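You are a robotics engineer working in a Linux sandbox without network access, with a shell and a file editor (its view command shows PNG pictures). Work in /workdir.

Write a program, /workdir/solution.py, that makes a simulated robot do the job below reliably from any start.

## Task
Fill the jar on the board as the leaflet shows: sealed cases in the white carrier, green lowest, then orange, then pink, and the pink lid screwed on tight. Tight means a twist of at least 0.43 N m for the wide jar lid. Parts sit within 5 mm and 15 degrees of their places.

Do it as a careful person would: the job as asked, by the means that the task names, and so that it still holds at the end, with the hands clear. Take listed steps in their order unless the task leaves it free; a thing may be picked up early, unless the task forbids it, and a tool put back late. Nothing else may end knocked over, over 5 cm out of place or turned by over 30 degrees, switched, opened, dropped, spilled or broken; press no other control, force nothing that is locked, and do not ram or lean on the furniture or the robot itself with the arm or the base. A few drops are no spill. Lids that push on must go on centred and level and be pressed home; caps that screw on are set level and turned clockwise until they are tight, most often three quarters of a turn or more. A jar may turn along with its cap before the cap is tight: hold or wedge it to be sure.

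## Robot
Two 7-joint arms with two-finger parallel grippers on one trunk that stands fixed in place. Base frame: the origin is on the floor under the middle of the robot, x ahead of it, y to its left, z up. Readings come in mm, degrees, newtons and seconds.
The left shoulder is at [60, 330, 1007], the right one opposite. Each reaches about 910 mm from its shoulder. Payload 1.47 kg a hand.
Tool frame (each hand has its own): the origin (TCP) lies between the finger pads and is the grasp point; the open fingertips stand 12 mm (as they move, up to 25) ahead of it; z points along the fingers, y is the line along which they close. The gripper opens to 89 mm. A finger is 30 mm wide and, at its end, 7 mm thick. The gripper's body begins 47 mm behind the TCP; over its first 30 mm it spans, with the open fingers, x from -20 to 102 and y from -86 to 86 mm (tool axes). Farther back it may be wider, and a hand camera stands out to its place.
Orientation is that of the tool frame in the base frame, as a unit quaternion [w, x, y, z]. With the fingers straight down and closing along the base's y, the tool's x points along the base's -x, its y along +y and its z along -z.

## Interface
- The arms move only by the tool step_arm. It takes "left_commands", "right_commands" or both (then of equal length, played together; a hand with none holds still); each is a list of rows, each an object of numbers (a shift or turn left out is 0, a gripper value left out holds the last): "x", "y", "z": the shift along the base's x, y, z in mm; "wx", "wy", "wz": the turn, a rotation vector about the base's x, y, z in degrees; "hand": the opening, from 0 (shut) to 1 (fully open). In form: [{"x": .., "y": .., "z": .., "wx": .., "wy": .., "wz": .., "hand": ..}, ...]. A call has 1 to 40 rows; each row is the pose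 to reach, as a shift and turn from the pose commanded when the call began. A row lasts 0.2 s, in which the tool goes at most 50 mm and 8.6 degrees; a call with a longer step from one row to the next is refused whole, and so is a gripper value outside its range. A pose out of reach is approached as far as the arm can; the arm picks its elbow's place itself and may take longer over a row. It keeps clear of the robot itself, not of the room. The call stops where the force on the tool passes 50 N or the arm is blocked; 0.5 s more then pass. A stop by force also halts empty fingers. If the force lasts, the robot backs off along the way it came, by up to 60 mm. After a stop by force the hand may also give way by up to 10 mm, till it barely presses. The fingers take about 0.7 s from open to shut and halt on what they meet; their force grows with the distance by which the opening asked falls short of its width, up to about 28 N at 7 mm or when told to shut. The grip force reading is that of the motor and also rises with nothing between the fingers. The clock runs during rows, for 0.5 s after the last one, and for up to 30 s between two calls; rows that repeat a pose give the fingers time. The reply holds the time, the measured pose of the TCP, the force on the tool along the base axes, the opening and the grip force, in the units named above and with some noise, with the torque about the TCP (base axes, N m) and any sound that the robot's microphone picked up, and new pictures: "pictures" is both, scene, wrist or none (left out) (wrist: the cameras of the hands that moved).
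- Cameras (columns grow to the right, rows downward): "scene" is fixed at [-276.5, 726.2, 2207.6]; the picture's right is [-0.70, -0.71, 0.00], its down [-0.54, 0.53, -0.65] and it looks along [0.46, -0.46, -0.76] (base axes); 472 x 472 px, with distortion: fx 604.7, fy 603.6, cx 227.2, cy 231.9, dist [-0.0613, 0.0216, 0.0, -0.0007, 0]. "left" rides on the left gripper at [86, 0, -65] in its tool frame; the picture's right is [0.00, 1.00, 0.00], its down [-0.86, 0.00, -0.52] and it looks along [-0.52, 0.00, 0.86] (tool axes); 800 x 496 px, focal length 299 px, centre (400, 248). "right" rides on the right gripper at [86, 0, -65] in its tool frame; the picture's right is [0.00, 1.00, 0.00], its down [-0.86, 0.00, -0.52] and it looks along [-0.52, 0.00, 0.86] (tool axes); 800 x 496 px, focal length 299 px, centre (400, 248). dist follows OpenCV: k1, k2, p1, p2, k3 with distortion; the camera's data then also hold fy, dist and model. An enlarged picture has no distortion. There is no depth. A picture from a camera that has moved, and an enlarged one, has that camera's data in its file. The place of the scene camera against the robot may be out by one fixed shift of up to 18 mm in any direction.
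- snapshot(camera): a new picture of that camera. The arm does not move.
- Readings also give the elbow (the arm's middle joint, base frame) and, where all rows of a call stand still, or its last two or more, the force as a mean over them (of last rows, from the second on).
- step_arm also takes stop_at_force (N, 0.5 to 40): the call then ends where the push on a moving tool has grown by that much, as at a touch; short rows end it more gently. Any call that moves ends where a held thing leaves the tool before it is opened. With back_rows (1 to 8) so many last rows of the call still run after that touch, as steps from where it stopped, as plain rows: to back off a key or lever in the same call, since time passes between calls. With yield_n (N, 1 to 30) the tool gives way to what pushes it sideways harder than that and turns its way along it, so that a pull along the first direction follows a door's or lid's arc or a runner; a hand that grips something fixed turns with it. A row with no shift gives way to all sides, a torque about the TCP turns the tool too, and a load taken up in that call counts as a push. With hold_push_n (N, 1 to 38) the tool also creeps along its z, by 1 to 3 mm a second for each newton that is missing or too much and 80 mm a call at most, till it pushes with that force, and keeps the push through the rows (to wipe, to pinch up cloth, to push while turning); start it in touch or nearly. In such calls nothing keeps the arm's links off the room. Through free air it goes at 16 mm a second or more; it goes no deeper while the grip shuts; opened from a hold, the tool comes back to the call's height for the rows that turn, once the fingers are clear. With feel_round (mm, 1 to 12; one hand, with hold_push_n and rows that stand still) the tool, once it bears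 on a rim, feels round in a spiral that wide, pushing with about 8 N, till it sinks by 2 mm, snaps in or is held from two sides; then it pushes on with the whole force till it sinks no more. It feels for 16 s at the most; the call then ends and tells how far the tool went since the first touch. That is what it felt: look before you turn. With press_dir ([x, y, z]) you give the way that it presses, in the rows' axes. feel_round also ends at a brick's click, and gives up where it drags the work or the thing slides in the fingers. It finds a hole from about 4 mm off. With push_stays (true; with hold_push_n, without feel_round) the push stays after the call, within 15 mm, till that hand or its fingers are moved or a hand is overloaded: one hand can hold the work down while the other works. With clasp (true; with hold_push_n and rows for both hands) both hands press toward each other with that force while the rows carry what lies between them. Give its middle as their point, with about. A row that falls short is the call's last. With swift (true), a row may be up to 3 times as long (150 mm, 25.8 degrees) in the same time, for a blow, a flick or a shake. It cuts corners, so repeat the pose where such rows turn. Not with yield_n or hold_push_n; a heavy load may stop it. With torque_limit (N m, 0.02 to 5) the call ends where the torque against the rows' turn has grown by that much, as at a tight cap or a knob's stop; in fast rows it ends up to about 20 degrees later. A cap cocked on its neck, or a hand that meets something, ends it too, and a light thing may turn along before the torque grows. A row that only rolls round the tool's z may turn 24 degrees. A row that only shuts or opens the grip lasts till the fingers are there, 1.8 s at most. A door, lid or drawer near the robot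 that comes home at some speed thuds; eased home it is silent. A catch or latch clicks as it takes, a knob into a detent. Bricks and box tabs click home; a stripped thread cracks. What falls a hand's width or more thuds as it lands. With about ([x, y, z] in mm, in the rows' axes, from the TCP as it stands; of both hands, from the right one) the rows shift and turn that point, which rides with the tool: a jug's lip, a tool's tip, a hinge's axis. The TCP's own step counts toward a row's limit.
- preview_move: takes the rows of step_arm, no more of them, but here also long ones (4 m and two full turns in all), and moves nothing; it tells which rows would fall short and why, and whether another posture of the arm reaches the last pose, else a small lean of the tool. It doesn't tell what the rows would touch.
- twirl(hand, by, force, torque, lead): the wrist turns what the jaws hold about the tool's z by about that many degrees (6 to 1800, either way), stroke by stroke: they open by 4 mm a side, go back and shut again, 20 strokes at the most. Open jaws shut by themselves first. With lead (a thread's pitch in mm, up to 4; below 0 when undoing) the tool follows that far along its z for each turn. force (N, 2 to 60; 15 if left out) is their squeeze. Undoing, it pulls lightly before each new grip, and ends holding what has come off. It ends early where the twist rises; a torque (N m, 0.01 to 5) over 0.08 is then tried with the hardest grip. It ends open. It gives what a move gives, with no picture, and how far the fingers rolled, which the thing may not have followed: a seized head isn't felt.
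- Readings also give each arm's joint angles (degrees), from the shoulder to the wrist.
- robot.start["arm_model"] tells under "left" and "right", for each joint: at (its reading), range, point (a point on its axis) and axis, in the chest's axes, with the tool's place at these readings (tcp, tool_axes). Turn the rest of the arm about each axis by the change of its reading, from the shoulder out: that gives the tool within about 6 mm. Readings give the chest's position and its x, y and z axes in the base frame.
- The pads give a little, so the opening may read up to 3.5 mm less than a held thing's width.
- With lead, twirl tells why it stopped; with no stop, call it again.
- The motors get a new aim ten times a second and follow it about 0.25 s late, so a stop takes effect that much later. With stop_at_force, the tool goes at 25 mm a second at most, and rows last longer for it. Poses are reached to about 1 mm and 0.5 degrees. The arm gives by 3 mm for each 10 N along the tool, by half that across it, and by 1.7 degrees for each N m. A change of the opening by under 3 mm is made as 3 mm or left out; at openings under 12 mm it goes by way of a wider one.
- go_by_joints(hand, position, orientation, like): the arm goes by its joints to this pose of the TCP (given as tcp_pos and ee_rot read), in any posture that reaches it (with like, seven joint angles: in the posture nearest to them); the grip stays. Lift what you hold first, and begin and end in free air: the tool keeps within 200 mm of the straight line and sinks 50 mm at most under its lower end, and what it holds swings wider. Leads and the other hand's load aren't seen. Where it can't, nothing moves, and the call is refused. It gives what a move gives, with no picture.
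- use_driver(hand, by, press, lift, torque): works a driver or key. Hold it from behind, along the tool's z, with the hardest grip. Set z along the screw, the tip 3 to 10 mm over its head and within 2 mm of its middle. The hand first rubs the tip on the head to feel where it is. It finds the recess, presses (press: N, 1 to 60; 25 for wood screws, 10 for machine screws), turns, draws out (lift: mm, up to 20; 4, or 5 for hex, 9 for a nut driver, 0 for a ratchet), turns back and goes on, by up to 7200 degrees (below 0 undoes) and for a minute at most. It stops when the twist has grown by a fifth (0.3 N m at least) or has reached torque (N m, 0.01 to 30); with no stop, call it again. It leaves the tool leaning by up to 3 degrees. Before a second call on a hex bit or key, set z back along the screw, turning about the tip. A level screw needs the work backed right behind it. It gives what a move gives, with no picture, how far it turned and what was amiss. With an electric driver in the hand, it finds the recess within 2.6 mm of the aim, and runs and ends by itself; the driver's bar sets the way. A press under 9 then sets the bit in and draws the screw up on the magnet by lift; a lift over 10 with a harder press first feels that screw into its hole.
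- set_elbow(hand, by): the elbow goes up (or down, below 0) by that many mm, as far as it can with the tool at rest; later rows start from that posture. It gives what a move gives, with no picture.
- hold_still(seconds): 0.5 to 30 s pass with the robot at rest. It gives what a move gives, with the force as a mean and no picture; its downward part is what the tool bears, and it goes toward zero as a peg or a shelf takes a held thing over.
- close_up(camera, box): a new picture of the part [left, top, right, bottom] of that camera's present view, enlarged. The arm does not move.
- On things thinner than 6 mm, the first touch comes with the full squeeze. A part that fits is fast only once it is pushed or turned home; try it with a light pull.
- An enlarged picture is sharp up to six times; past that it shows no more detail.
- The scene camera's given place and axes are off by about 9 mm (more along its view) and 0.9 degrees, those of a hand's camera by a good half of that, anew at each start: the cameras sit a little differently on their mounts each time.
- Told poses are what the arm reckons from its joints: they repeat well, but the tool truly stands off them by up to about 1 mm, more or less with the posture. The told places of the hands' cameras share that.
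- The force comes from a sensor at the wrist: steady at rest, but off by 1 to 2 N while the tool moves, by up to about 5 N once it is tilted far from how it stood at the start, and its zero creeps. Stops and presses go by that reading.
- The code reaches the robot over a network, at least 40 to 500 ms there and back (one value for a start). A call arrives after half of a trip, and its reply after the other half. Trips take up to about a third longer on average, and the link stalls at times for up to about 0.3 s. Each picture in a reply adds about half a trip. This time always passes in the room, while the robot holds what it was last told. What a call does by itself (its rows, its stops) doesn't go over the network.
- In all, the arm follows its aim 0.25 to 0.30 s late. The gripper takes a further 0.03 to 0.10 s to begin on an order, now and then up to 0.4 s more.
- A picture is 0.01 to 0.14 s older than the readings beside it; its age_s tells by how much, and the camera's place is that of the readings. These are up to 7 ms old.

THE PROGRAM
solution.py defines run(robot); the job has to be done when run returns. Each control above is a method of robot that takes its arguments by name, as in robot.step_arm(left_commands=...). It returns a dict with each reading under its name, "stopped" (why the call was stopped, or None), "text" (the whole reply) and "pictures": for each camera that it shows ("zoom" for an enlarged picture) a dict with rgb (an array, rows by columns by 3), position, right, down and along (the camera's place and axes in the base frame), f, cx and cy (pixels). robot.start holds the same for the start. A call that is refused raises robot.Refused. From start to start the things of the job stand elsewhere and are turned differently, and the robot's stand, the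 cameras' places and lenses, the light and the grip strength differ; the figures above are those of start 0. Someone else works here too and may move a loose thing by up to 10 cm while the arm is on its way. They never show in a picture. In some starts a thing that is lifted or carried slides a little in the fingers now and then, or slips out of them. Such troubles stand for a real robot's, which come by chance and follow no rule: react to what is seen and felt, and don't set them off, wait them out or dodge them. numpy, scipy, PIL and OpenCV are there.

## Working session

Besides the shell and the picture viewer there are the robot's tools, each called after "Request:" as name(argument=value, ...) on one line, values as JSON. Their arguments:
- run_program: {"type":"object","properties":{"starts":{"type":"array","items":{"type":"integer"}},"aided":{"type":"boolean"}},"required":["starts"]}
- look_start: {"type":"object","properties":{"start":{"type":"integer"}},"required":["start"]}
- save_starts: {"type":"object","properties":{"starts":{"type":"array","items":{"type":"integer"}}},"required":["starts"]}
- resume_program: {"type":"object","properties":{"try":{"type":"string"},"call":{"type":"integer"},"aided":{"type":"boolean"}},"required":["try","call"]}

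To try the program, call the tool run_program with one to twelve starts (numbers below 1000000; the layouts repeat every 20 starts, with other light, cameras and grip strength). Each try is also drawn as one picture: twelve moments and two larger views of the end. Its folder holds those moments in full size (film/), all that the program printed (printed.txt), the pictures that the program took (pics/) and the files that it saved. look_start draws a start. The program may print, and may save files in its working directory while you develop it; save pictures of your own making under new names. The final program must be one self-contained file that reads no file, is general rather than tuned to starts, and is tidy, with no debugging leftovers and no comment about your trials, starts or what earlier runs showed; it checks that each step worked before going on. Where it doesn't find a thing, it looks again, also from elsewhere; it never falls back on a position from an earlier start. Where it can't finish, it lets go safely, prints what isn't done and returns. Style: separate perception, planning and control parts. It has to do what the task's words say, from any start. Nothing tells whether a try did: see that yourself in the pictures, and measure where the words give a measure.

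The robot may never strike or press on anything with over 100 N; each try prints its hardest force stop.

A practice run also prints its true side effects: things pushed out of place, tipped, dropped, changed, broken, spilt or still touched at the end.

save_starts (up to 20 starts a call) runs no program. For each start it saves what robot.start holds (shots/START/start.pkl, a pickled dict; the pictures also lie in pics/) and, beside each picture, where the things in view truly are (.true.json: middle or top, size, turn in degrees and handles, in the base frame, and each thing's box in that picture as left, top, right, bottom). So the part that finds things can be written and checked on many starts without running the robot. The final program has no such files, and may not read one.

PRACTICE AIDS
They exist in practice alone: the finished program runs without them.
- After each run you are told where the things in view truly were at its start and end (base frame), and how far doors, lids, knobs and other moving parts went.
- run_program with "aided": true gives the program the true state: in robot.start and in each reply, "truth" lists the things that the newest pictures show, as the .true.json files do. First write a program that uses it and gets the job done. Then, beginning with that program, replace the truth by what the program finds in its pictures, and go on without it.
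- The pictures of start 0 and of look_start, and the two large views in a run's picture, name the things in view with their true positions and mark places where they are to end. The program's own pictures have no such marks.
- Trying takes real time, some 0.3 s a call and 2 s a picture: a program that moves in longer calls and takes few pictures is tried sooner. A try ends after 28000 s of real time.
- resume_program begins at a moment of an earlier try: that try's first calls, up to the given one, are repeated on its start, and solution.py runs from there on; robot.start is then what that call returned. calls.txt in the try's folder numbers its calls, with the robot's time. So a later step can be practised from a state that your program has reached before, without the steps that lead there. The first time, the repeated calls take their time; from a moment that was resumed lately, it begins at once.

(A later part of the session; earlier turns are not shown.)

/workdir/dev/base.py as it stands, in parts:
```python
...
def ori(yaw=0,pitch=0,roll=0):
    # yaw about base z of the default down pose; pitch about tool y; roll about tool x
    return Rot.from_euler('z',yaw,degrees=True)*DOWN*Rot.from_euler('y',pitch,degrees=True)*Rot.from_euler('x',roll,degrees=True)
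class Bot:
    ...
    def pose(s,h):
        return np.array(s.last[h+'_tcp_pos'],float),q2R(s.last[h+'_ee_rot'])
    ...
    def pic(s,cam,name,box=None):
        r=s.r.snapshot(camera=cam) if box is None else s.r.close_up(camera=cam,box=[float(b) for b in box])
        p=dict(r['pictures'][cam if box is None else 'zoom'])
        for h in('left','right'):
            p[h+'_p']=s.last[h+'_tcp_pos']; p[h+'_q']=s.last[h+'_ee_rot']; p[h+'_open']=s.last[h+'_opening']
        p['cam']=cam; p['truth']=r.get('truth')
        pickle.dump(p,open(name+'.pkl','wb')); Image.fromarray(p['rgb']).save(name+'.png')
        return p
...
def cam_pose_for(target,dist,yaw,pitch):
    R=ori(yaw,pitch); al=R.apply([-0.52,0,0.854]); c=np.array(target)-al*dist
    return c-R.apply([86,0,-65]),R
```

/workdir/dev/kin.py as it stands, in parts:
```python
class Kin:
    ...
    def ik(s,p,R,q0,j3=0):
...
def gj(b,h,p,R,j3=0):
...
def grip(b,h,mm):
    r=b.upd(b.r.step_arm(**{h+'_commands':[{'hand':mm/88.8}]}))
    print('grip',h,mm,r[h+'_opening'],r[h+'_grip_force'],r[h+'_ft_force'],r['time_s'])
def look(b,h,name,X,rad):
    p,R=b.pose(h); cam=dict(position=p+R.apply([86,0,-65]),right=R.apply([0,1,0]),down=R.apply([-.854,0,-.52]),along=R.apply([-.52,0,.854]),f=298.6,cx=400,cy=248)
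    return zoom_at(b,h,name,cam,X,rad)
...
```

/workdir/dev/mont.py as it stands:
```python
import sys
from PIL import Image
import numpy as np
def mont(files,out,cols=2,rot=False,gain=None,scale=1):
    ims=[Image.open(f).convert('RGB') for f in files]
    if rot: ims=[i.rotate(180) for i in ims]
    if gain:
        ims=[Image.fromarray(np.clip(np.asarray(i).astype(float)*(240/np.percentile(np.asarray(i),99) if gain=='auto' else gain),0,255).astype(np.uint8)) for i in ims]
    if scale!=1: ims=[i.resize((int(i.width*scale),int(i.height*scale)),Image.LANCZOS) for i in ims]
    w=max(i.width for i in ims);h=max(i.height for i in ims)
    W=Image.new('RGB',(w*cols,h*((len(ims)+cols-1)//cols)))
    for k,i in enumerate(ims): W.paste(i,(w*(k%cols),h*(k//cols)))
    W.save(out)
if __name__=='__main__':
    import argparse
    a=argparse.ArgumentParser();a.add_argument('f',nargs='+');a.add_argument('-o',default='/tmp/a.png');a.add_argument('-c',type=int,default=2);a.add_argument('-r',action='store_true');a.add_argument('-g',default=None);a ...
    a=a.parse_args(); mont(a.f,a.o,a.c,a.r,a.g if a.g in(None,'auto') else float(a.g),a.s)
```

View /tmp/a.png

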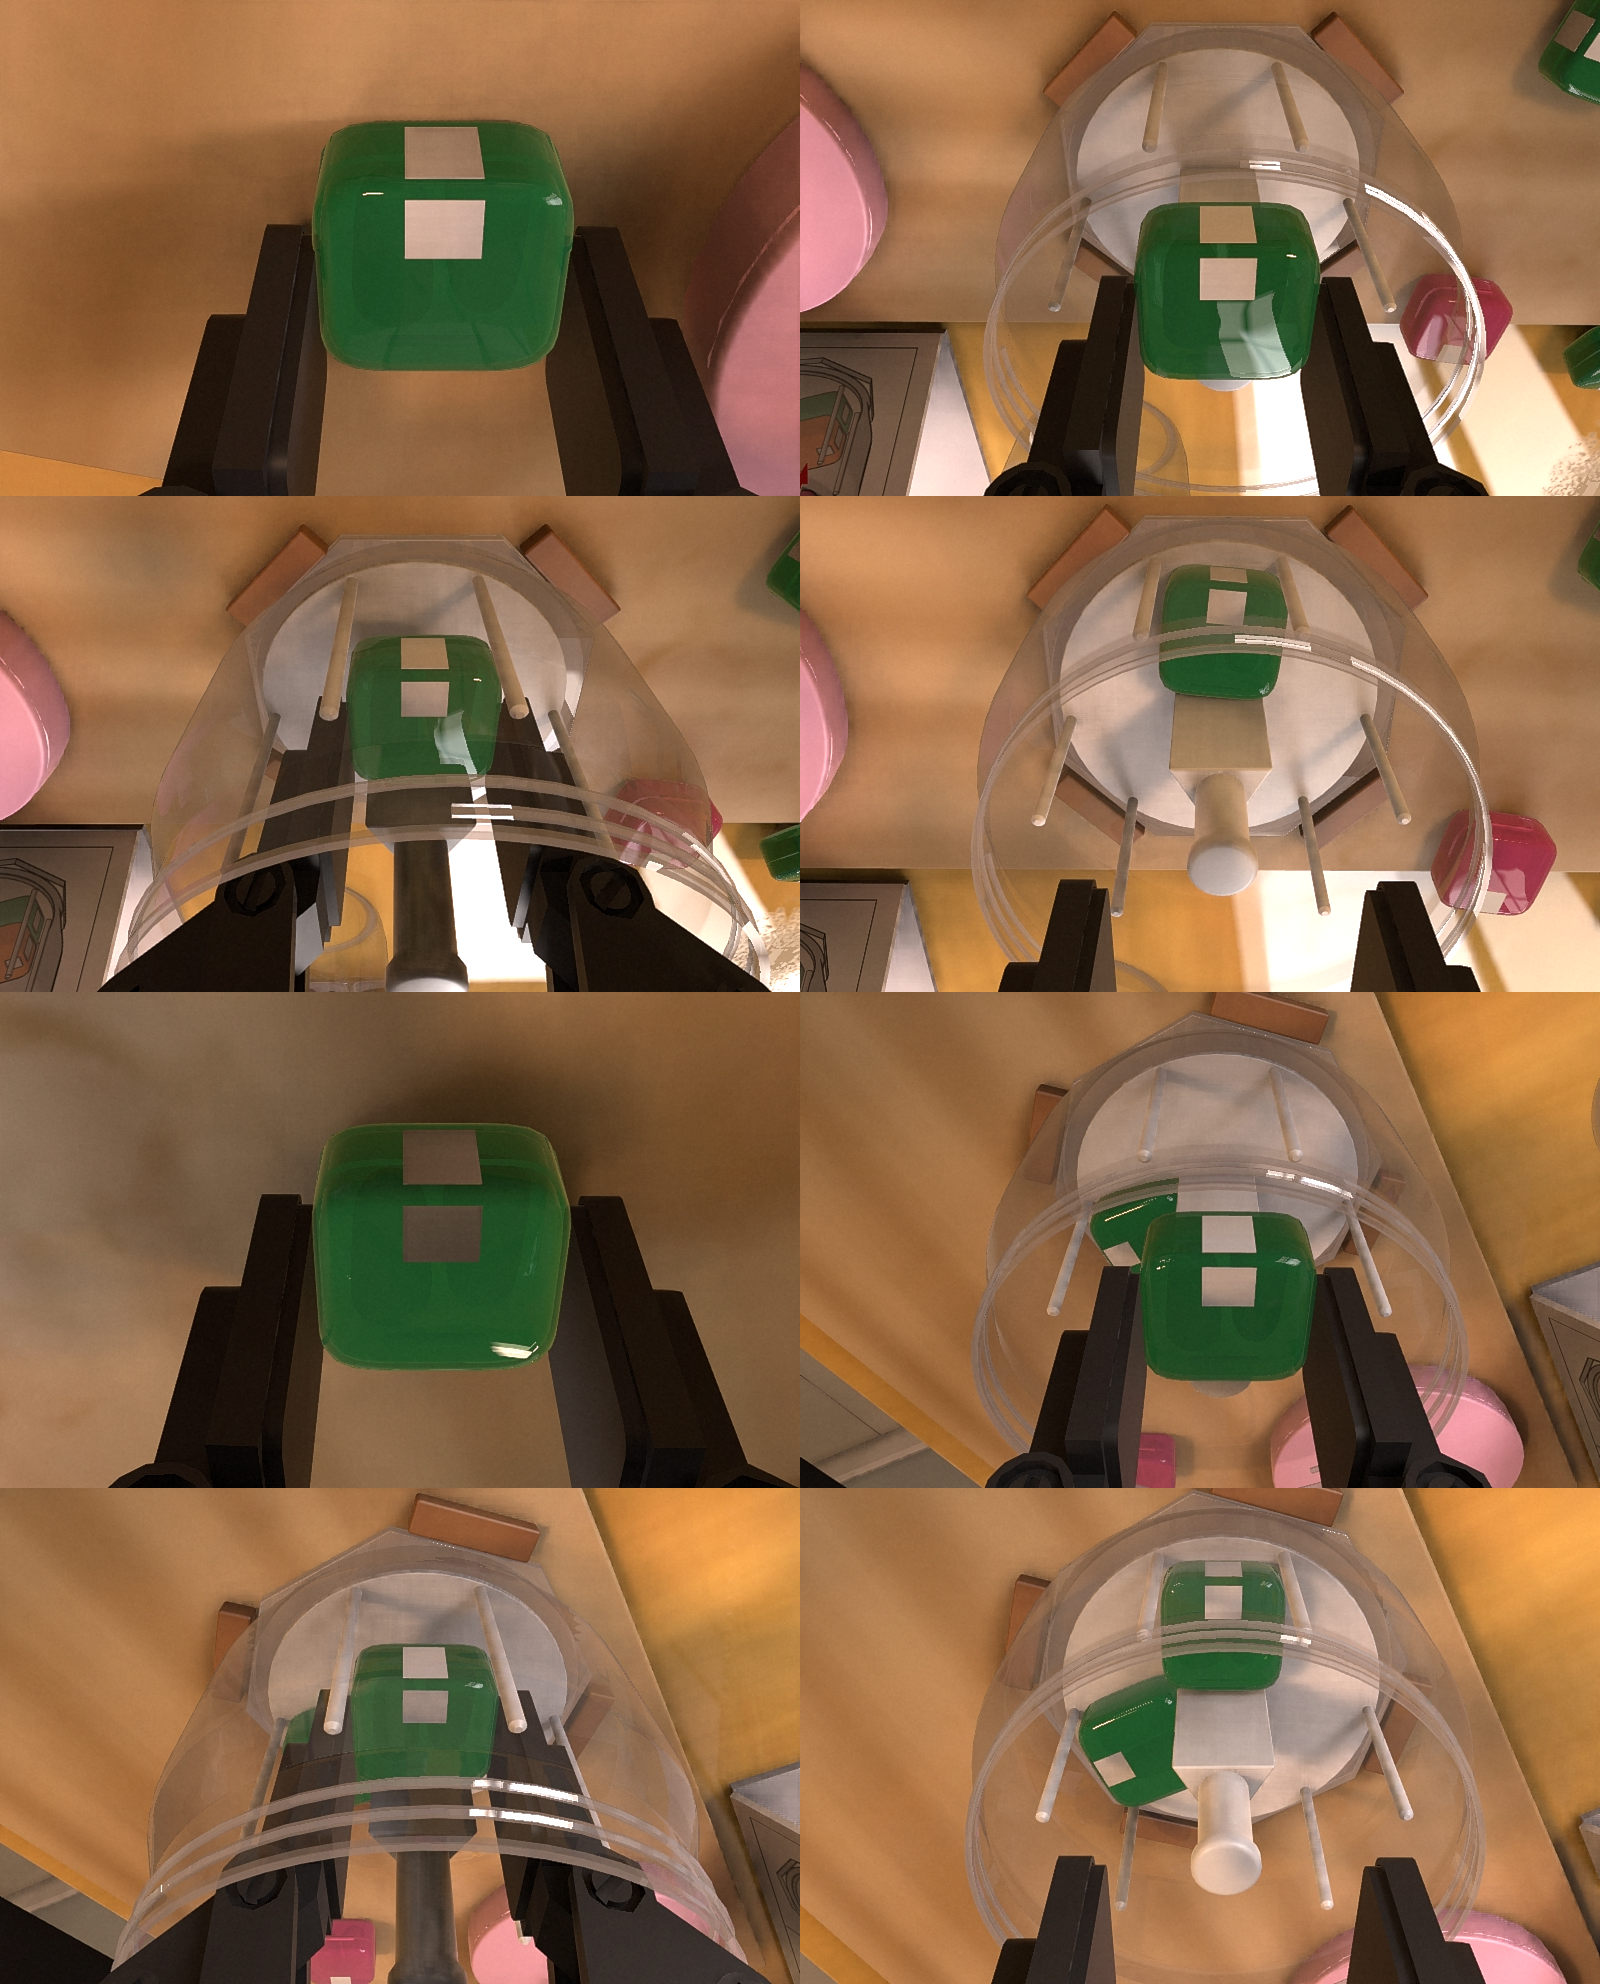

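Request:
save_starts(starts=[20,21,22,23,24,25,26,27,28,29,30,31,32,33,34,35,36,37,38,39])

```text
shots/20: start.pkl, pics/000_scene.true.json, pics/000_right.true.json, pics/000_left.true.json
shots/21: start.pkl, pics/000_scene.true.json, pics/000_right.true.json, pics/000_left.true.json
shots/22: start.pkl, pics/000_scene.true.json, pics/000_right.true.json, pics/000_left.true.json
shots/23: start.pkl, pics/000_scene.true.json, pics/000_right.true.json, pics/000_left.true.json
shots/24: start.pkl, pics/000_scene.true.json, pics/000_right.true.json, pics/000_left.true.json
shots/25: start.pkl, pics/000_scene.true.json, pics/000_right.true.json, pics/000_left.true.json
shots/26: start.pkl, pics/000_scene.true.json, pics/000_right.true.json, pics/000_left.true.json
shots/27: start.pkl, pics/000_scene.true.json, pics/000_right.true.json, pics/000_left.true.json
shots/28: start.pkl, pics/000_scene.true.json, pics/000_right.true.json, pics/000_left.true.json
shots/29: start.pkl, pics/000_scene.true.json, pics/000_right.true.json, pics/000_left.true.json
shots/30: start.pkl, pics/000_scene.true.json, pics/000_right.true.json, pics/000_left.true.json
shots/31: start.pkl, pics/000_scene.true.json, pics/000_right.true.json, pics/000_left.true.json
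shots/32: start.pkl, pics/000_scene.true.json, pics/000_right.true.json, pics/000_left.true.json
shots/33: start.pkl, pics/000_scene.true.json, pics/000_right.true.json, pics/000_left.true.json
shots/34: start.pkl, pics/000_scene.true.json, pics/000_right.true.json, pics/000_left.true.json
shots/35: start.pkl, pics/000_scene.true.json, pics/000_right.true.json, pics/000_left.true.json
shots/36: start.pkl, pics/000_scene.true.json, pics/000_right.true.json, pics/000_left.true.json
shots/37: start.pkl, pics/000_scene.true.json, pics/000_right.true.json, pics/000_left.true.json
shots/38: start.pkl, pics/000_scene.true.json, pics/000_right.true.json, pics/000_left.true.json
shots/39: start.pkl, pics/000_scene.true.json, pics/000_right.true.json, pics/000_left.true.json
```

```bash
cd /workdir; python3 dev/mont.py $(for s in $(seq 0 39); do echo shots/$s/pics/000_right.png; done) -c 5 -s 0.45 -r -o /tmp/a.png
python3 - <<'EOF'
import json,pickle
for s in (0,1,11,19):
  for k in (s,s+20):
    d=pickle.load(open(f'/workdir/shots/{k}/start.pkl','rb'))
    print(k,d['left_tcp_pos'],d['right_tcp_pos'],[ (t['centre'],t['yaw']) for t in json.load(open(f'/workdir/shots/{k}/pics/000_right.true.json'))['things'] if 'yaw' in t][:4])
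EOF
```

```text
0 [422.2, 190.1, 1028.2] [358.6, -155.9, 1113.5] [([484.0, -2.0, 805.0], -87.0), ([603.0, 265.0, 770.0], -7.0), ([663.0, 281.0, 770.0], 120.0), ([518.0, -104.0, 770.0], 33.0)]
20 [456.9, 660.3, 1081.9] [360.6, -152.6, 1092.3] [([484.0, -2.0, 805.0], -87.0), ([603.0, 265.0, 770.0], -7.0), ([663.0, 281.0, 770.0], 120.0), ([518.0, -104.0, 770.0], 33.0)]
1 [449.5, 108.9, 1045.3] [410.0, -215.1, 1079.5] [([455.0, -40.0, 805.0], -60.0), ([536.0, 83.0, 770.0], -18.0), ([678.0, 139.0, 764.0], 89.0), ([484.0, -239.0, 770.0], -163.0)]
21 [425.6, 181.5, 1043.6] [360.3, -153.3, 1114.9] [([455.0, -40.0, 805.0], -60.0), ([536.0, 83.0, 770.0], -18.0), ([677.0, 139.0, 764.0], 89.0), ([484.0, -239.0, 770.0], -162.0)]
11 [411.2, 211.4, 1066.8] [422.2, -188.3, 1058.7] [([556.0, -18.0, 805.0], 176.0), ([704.0, 228.0, 770.0], 156.0), ([609.0, 230.0, 770.0], -113.0), ([512.0, -241.0, 770.0], -80.0)]
31 [349.9, 176.4, 1121.5] [438.9, -148.8, 1060.6] [([556.0, -18.0, 805.0], 176.0), ([704.0, 228.0, 770.0], 156.0), ([609.0, 230.0, 770.0], -113.0), ([512.0, -241.0, 770.0], -80.0)]
19 [528.7, 43.4, 1029.7] [418.2, -393.9, 1050.4] [([305.0, -90.0, 805.0], -60.0), ([461.0, 21.0, 770.0], 119.0), ([315.0, 82.0, 770.0], 84.0), ([309.0, -211.0, 770.0], -82.0)]
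39 [459.0, 62.6, 1019.9] [415.1, -363.9, 1042.1] [([305.0, -90.0, 805.0], -60.0), ([461.0, 21.0, 770.0], 119.0), ([315.0, 82.0, 770.0], 84.0), ([309.0, -211.0, 770.0], -82.0)]
```

View /tmp/a.png

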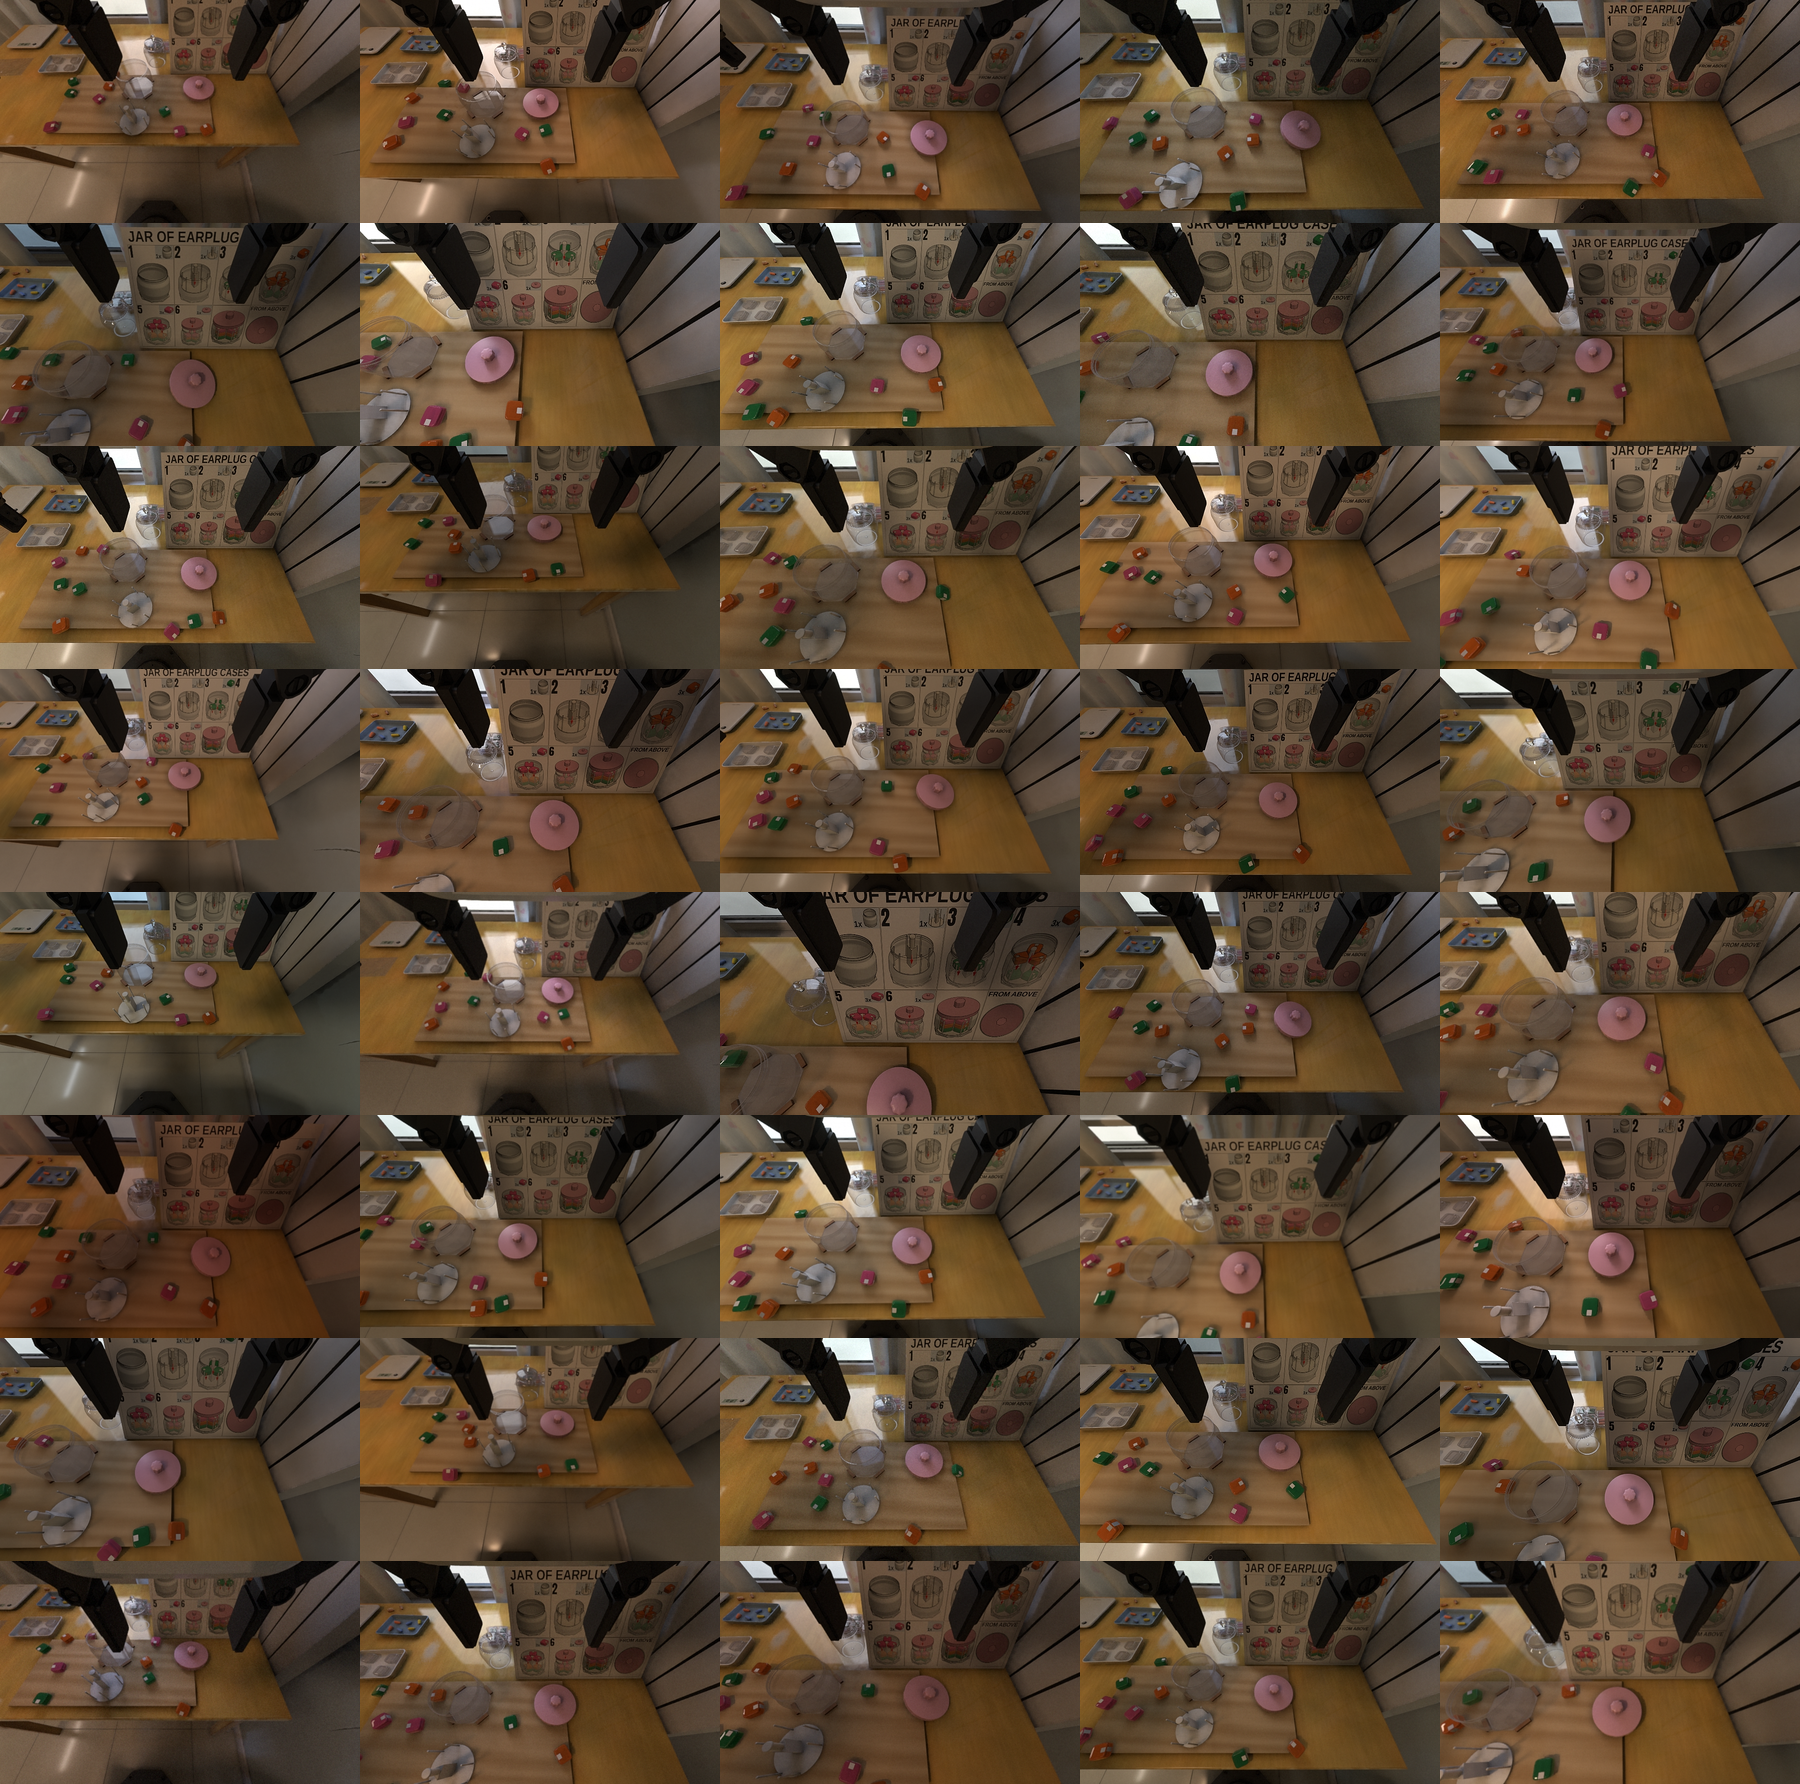

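```bash
cd /workdir; cat dev/base.py dev/kin.py > solution.py; cat >> solution.py <<'EOF'
def reach(b,h,p,R):
    q=b.K[h].ik(np.array(p,float),R.as_matrix(),np.array([30,0,0,110,0,60,0.]))
    if q is None: return False
    q[6]=(q[6]+180)%360-180
    return (q>b.K[h].rng[:,0]+4).all() and (q<b.K[h].rng[:,1]-6).all()
def run(robot):
    b=Bot(robot); SG={'left':1,'right':-1}
    pickle.dump(dict(robot.start),open('start.pkl','wb'))
    order=sorted(SG,key=lambda h:abs(b.pose(h)[0][1]))
    for h in order: gj(b,h,[330,170*SG[h],1100],ori(0))
    T={}
    for h in SG:
        for t in b.pic(h,h+'_s0')['truth']: T[(t['name'],tuple(t['centre']))]=t
    T=list(T.values()); pickle.dump(T,open('truth.pkl','wb'))
    get=lambda n:[t for t in T if t['name']==n]
    J=np.array(get('wide jar')[0]['centre'][:2]); C=np.array(get('case carrier')[0]['centre'][:2]); L=np.array(get('wide jar lid')[0]['centre'][:2]); B=J-[60,0]
    park=lambda h: gj(b,h,[300,350*SG[h],1100],ori(25*SG[h]))
    def tr(h,p,R):
        if not reach(b,h,p,R): print('no reach',h,p); return False
        try: gj(b,h,p,R); return True
        except robot.Refused as e: print('refused',e); return False
    park('right')
    for h in ('left','right'):
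        s=SG[h]
        if tr(h,[B[0]+10,B[1]+s*130,1010],ori(0,12)): b.pic(h,h+'_s1')
        for k,(yaw,pitch) in enumerate([(0,0),(100,0),(190,0),(270,0),(0,25),(170,25)]):
            X=[B[0]-30,B[1]+s*60,780]
            p,R=cam_pose_for(X,290 if pitch==0 else 250,yaw*s,pitch)
            if tr(h,p,R): b.pic(h,f'{h}_ba{k}')
            if k==0: b.pic(h,h+'_fing',[160,240,640,496])
        if h=='right':
            for k,yaw in enumerate([0,-120,-240]):
                if tr(h,[*J,930],ori(yaw)): look(b,h,f'jar{k}',[*J,810],85)
            for k,yaw in enumerate([-180,-20]):
                if tr(h,[*C,930],ori(yaw)): look(b,h,f'car{k}',[*C,800],70)
            for k,yaw in enumerate([-20,-100]):
                if tr(h,[*L,920],ori(yaw)): look(b,h,f'lid{k}',[*L,780],75)
        cs=[t for t in get('sealed case') if (t['centre'][1]-B[1])*s>0]
        cs.sort(key=lambda t:t['centre'][2])
        grip(b,h,48)
        for k,t in enumerate(cs[:3]):
            yaw=t['yaw']+90+180*(k%2)
            if t['centre'][0]>B[0]+40: yaw=0+s*20
            if tr(h,[*t['centre'][:2],890],ori(yaw)): look(b,h,f'{h}_case{k}',t['centre'],40)
        grip(b,h,88.8)
        park(h)
EOF
```

```text
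(no output)
```

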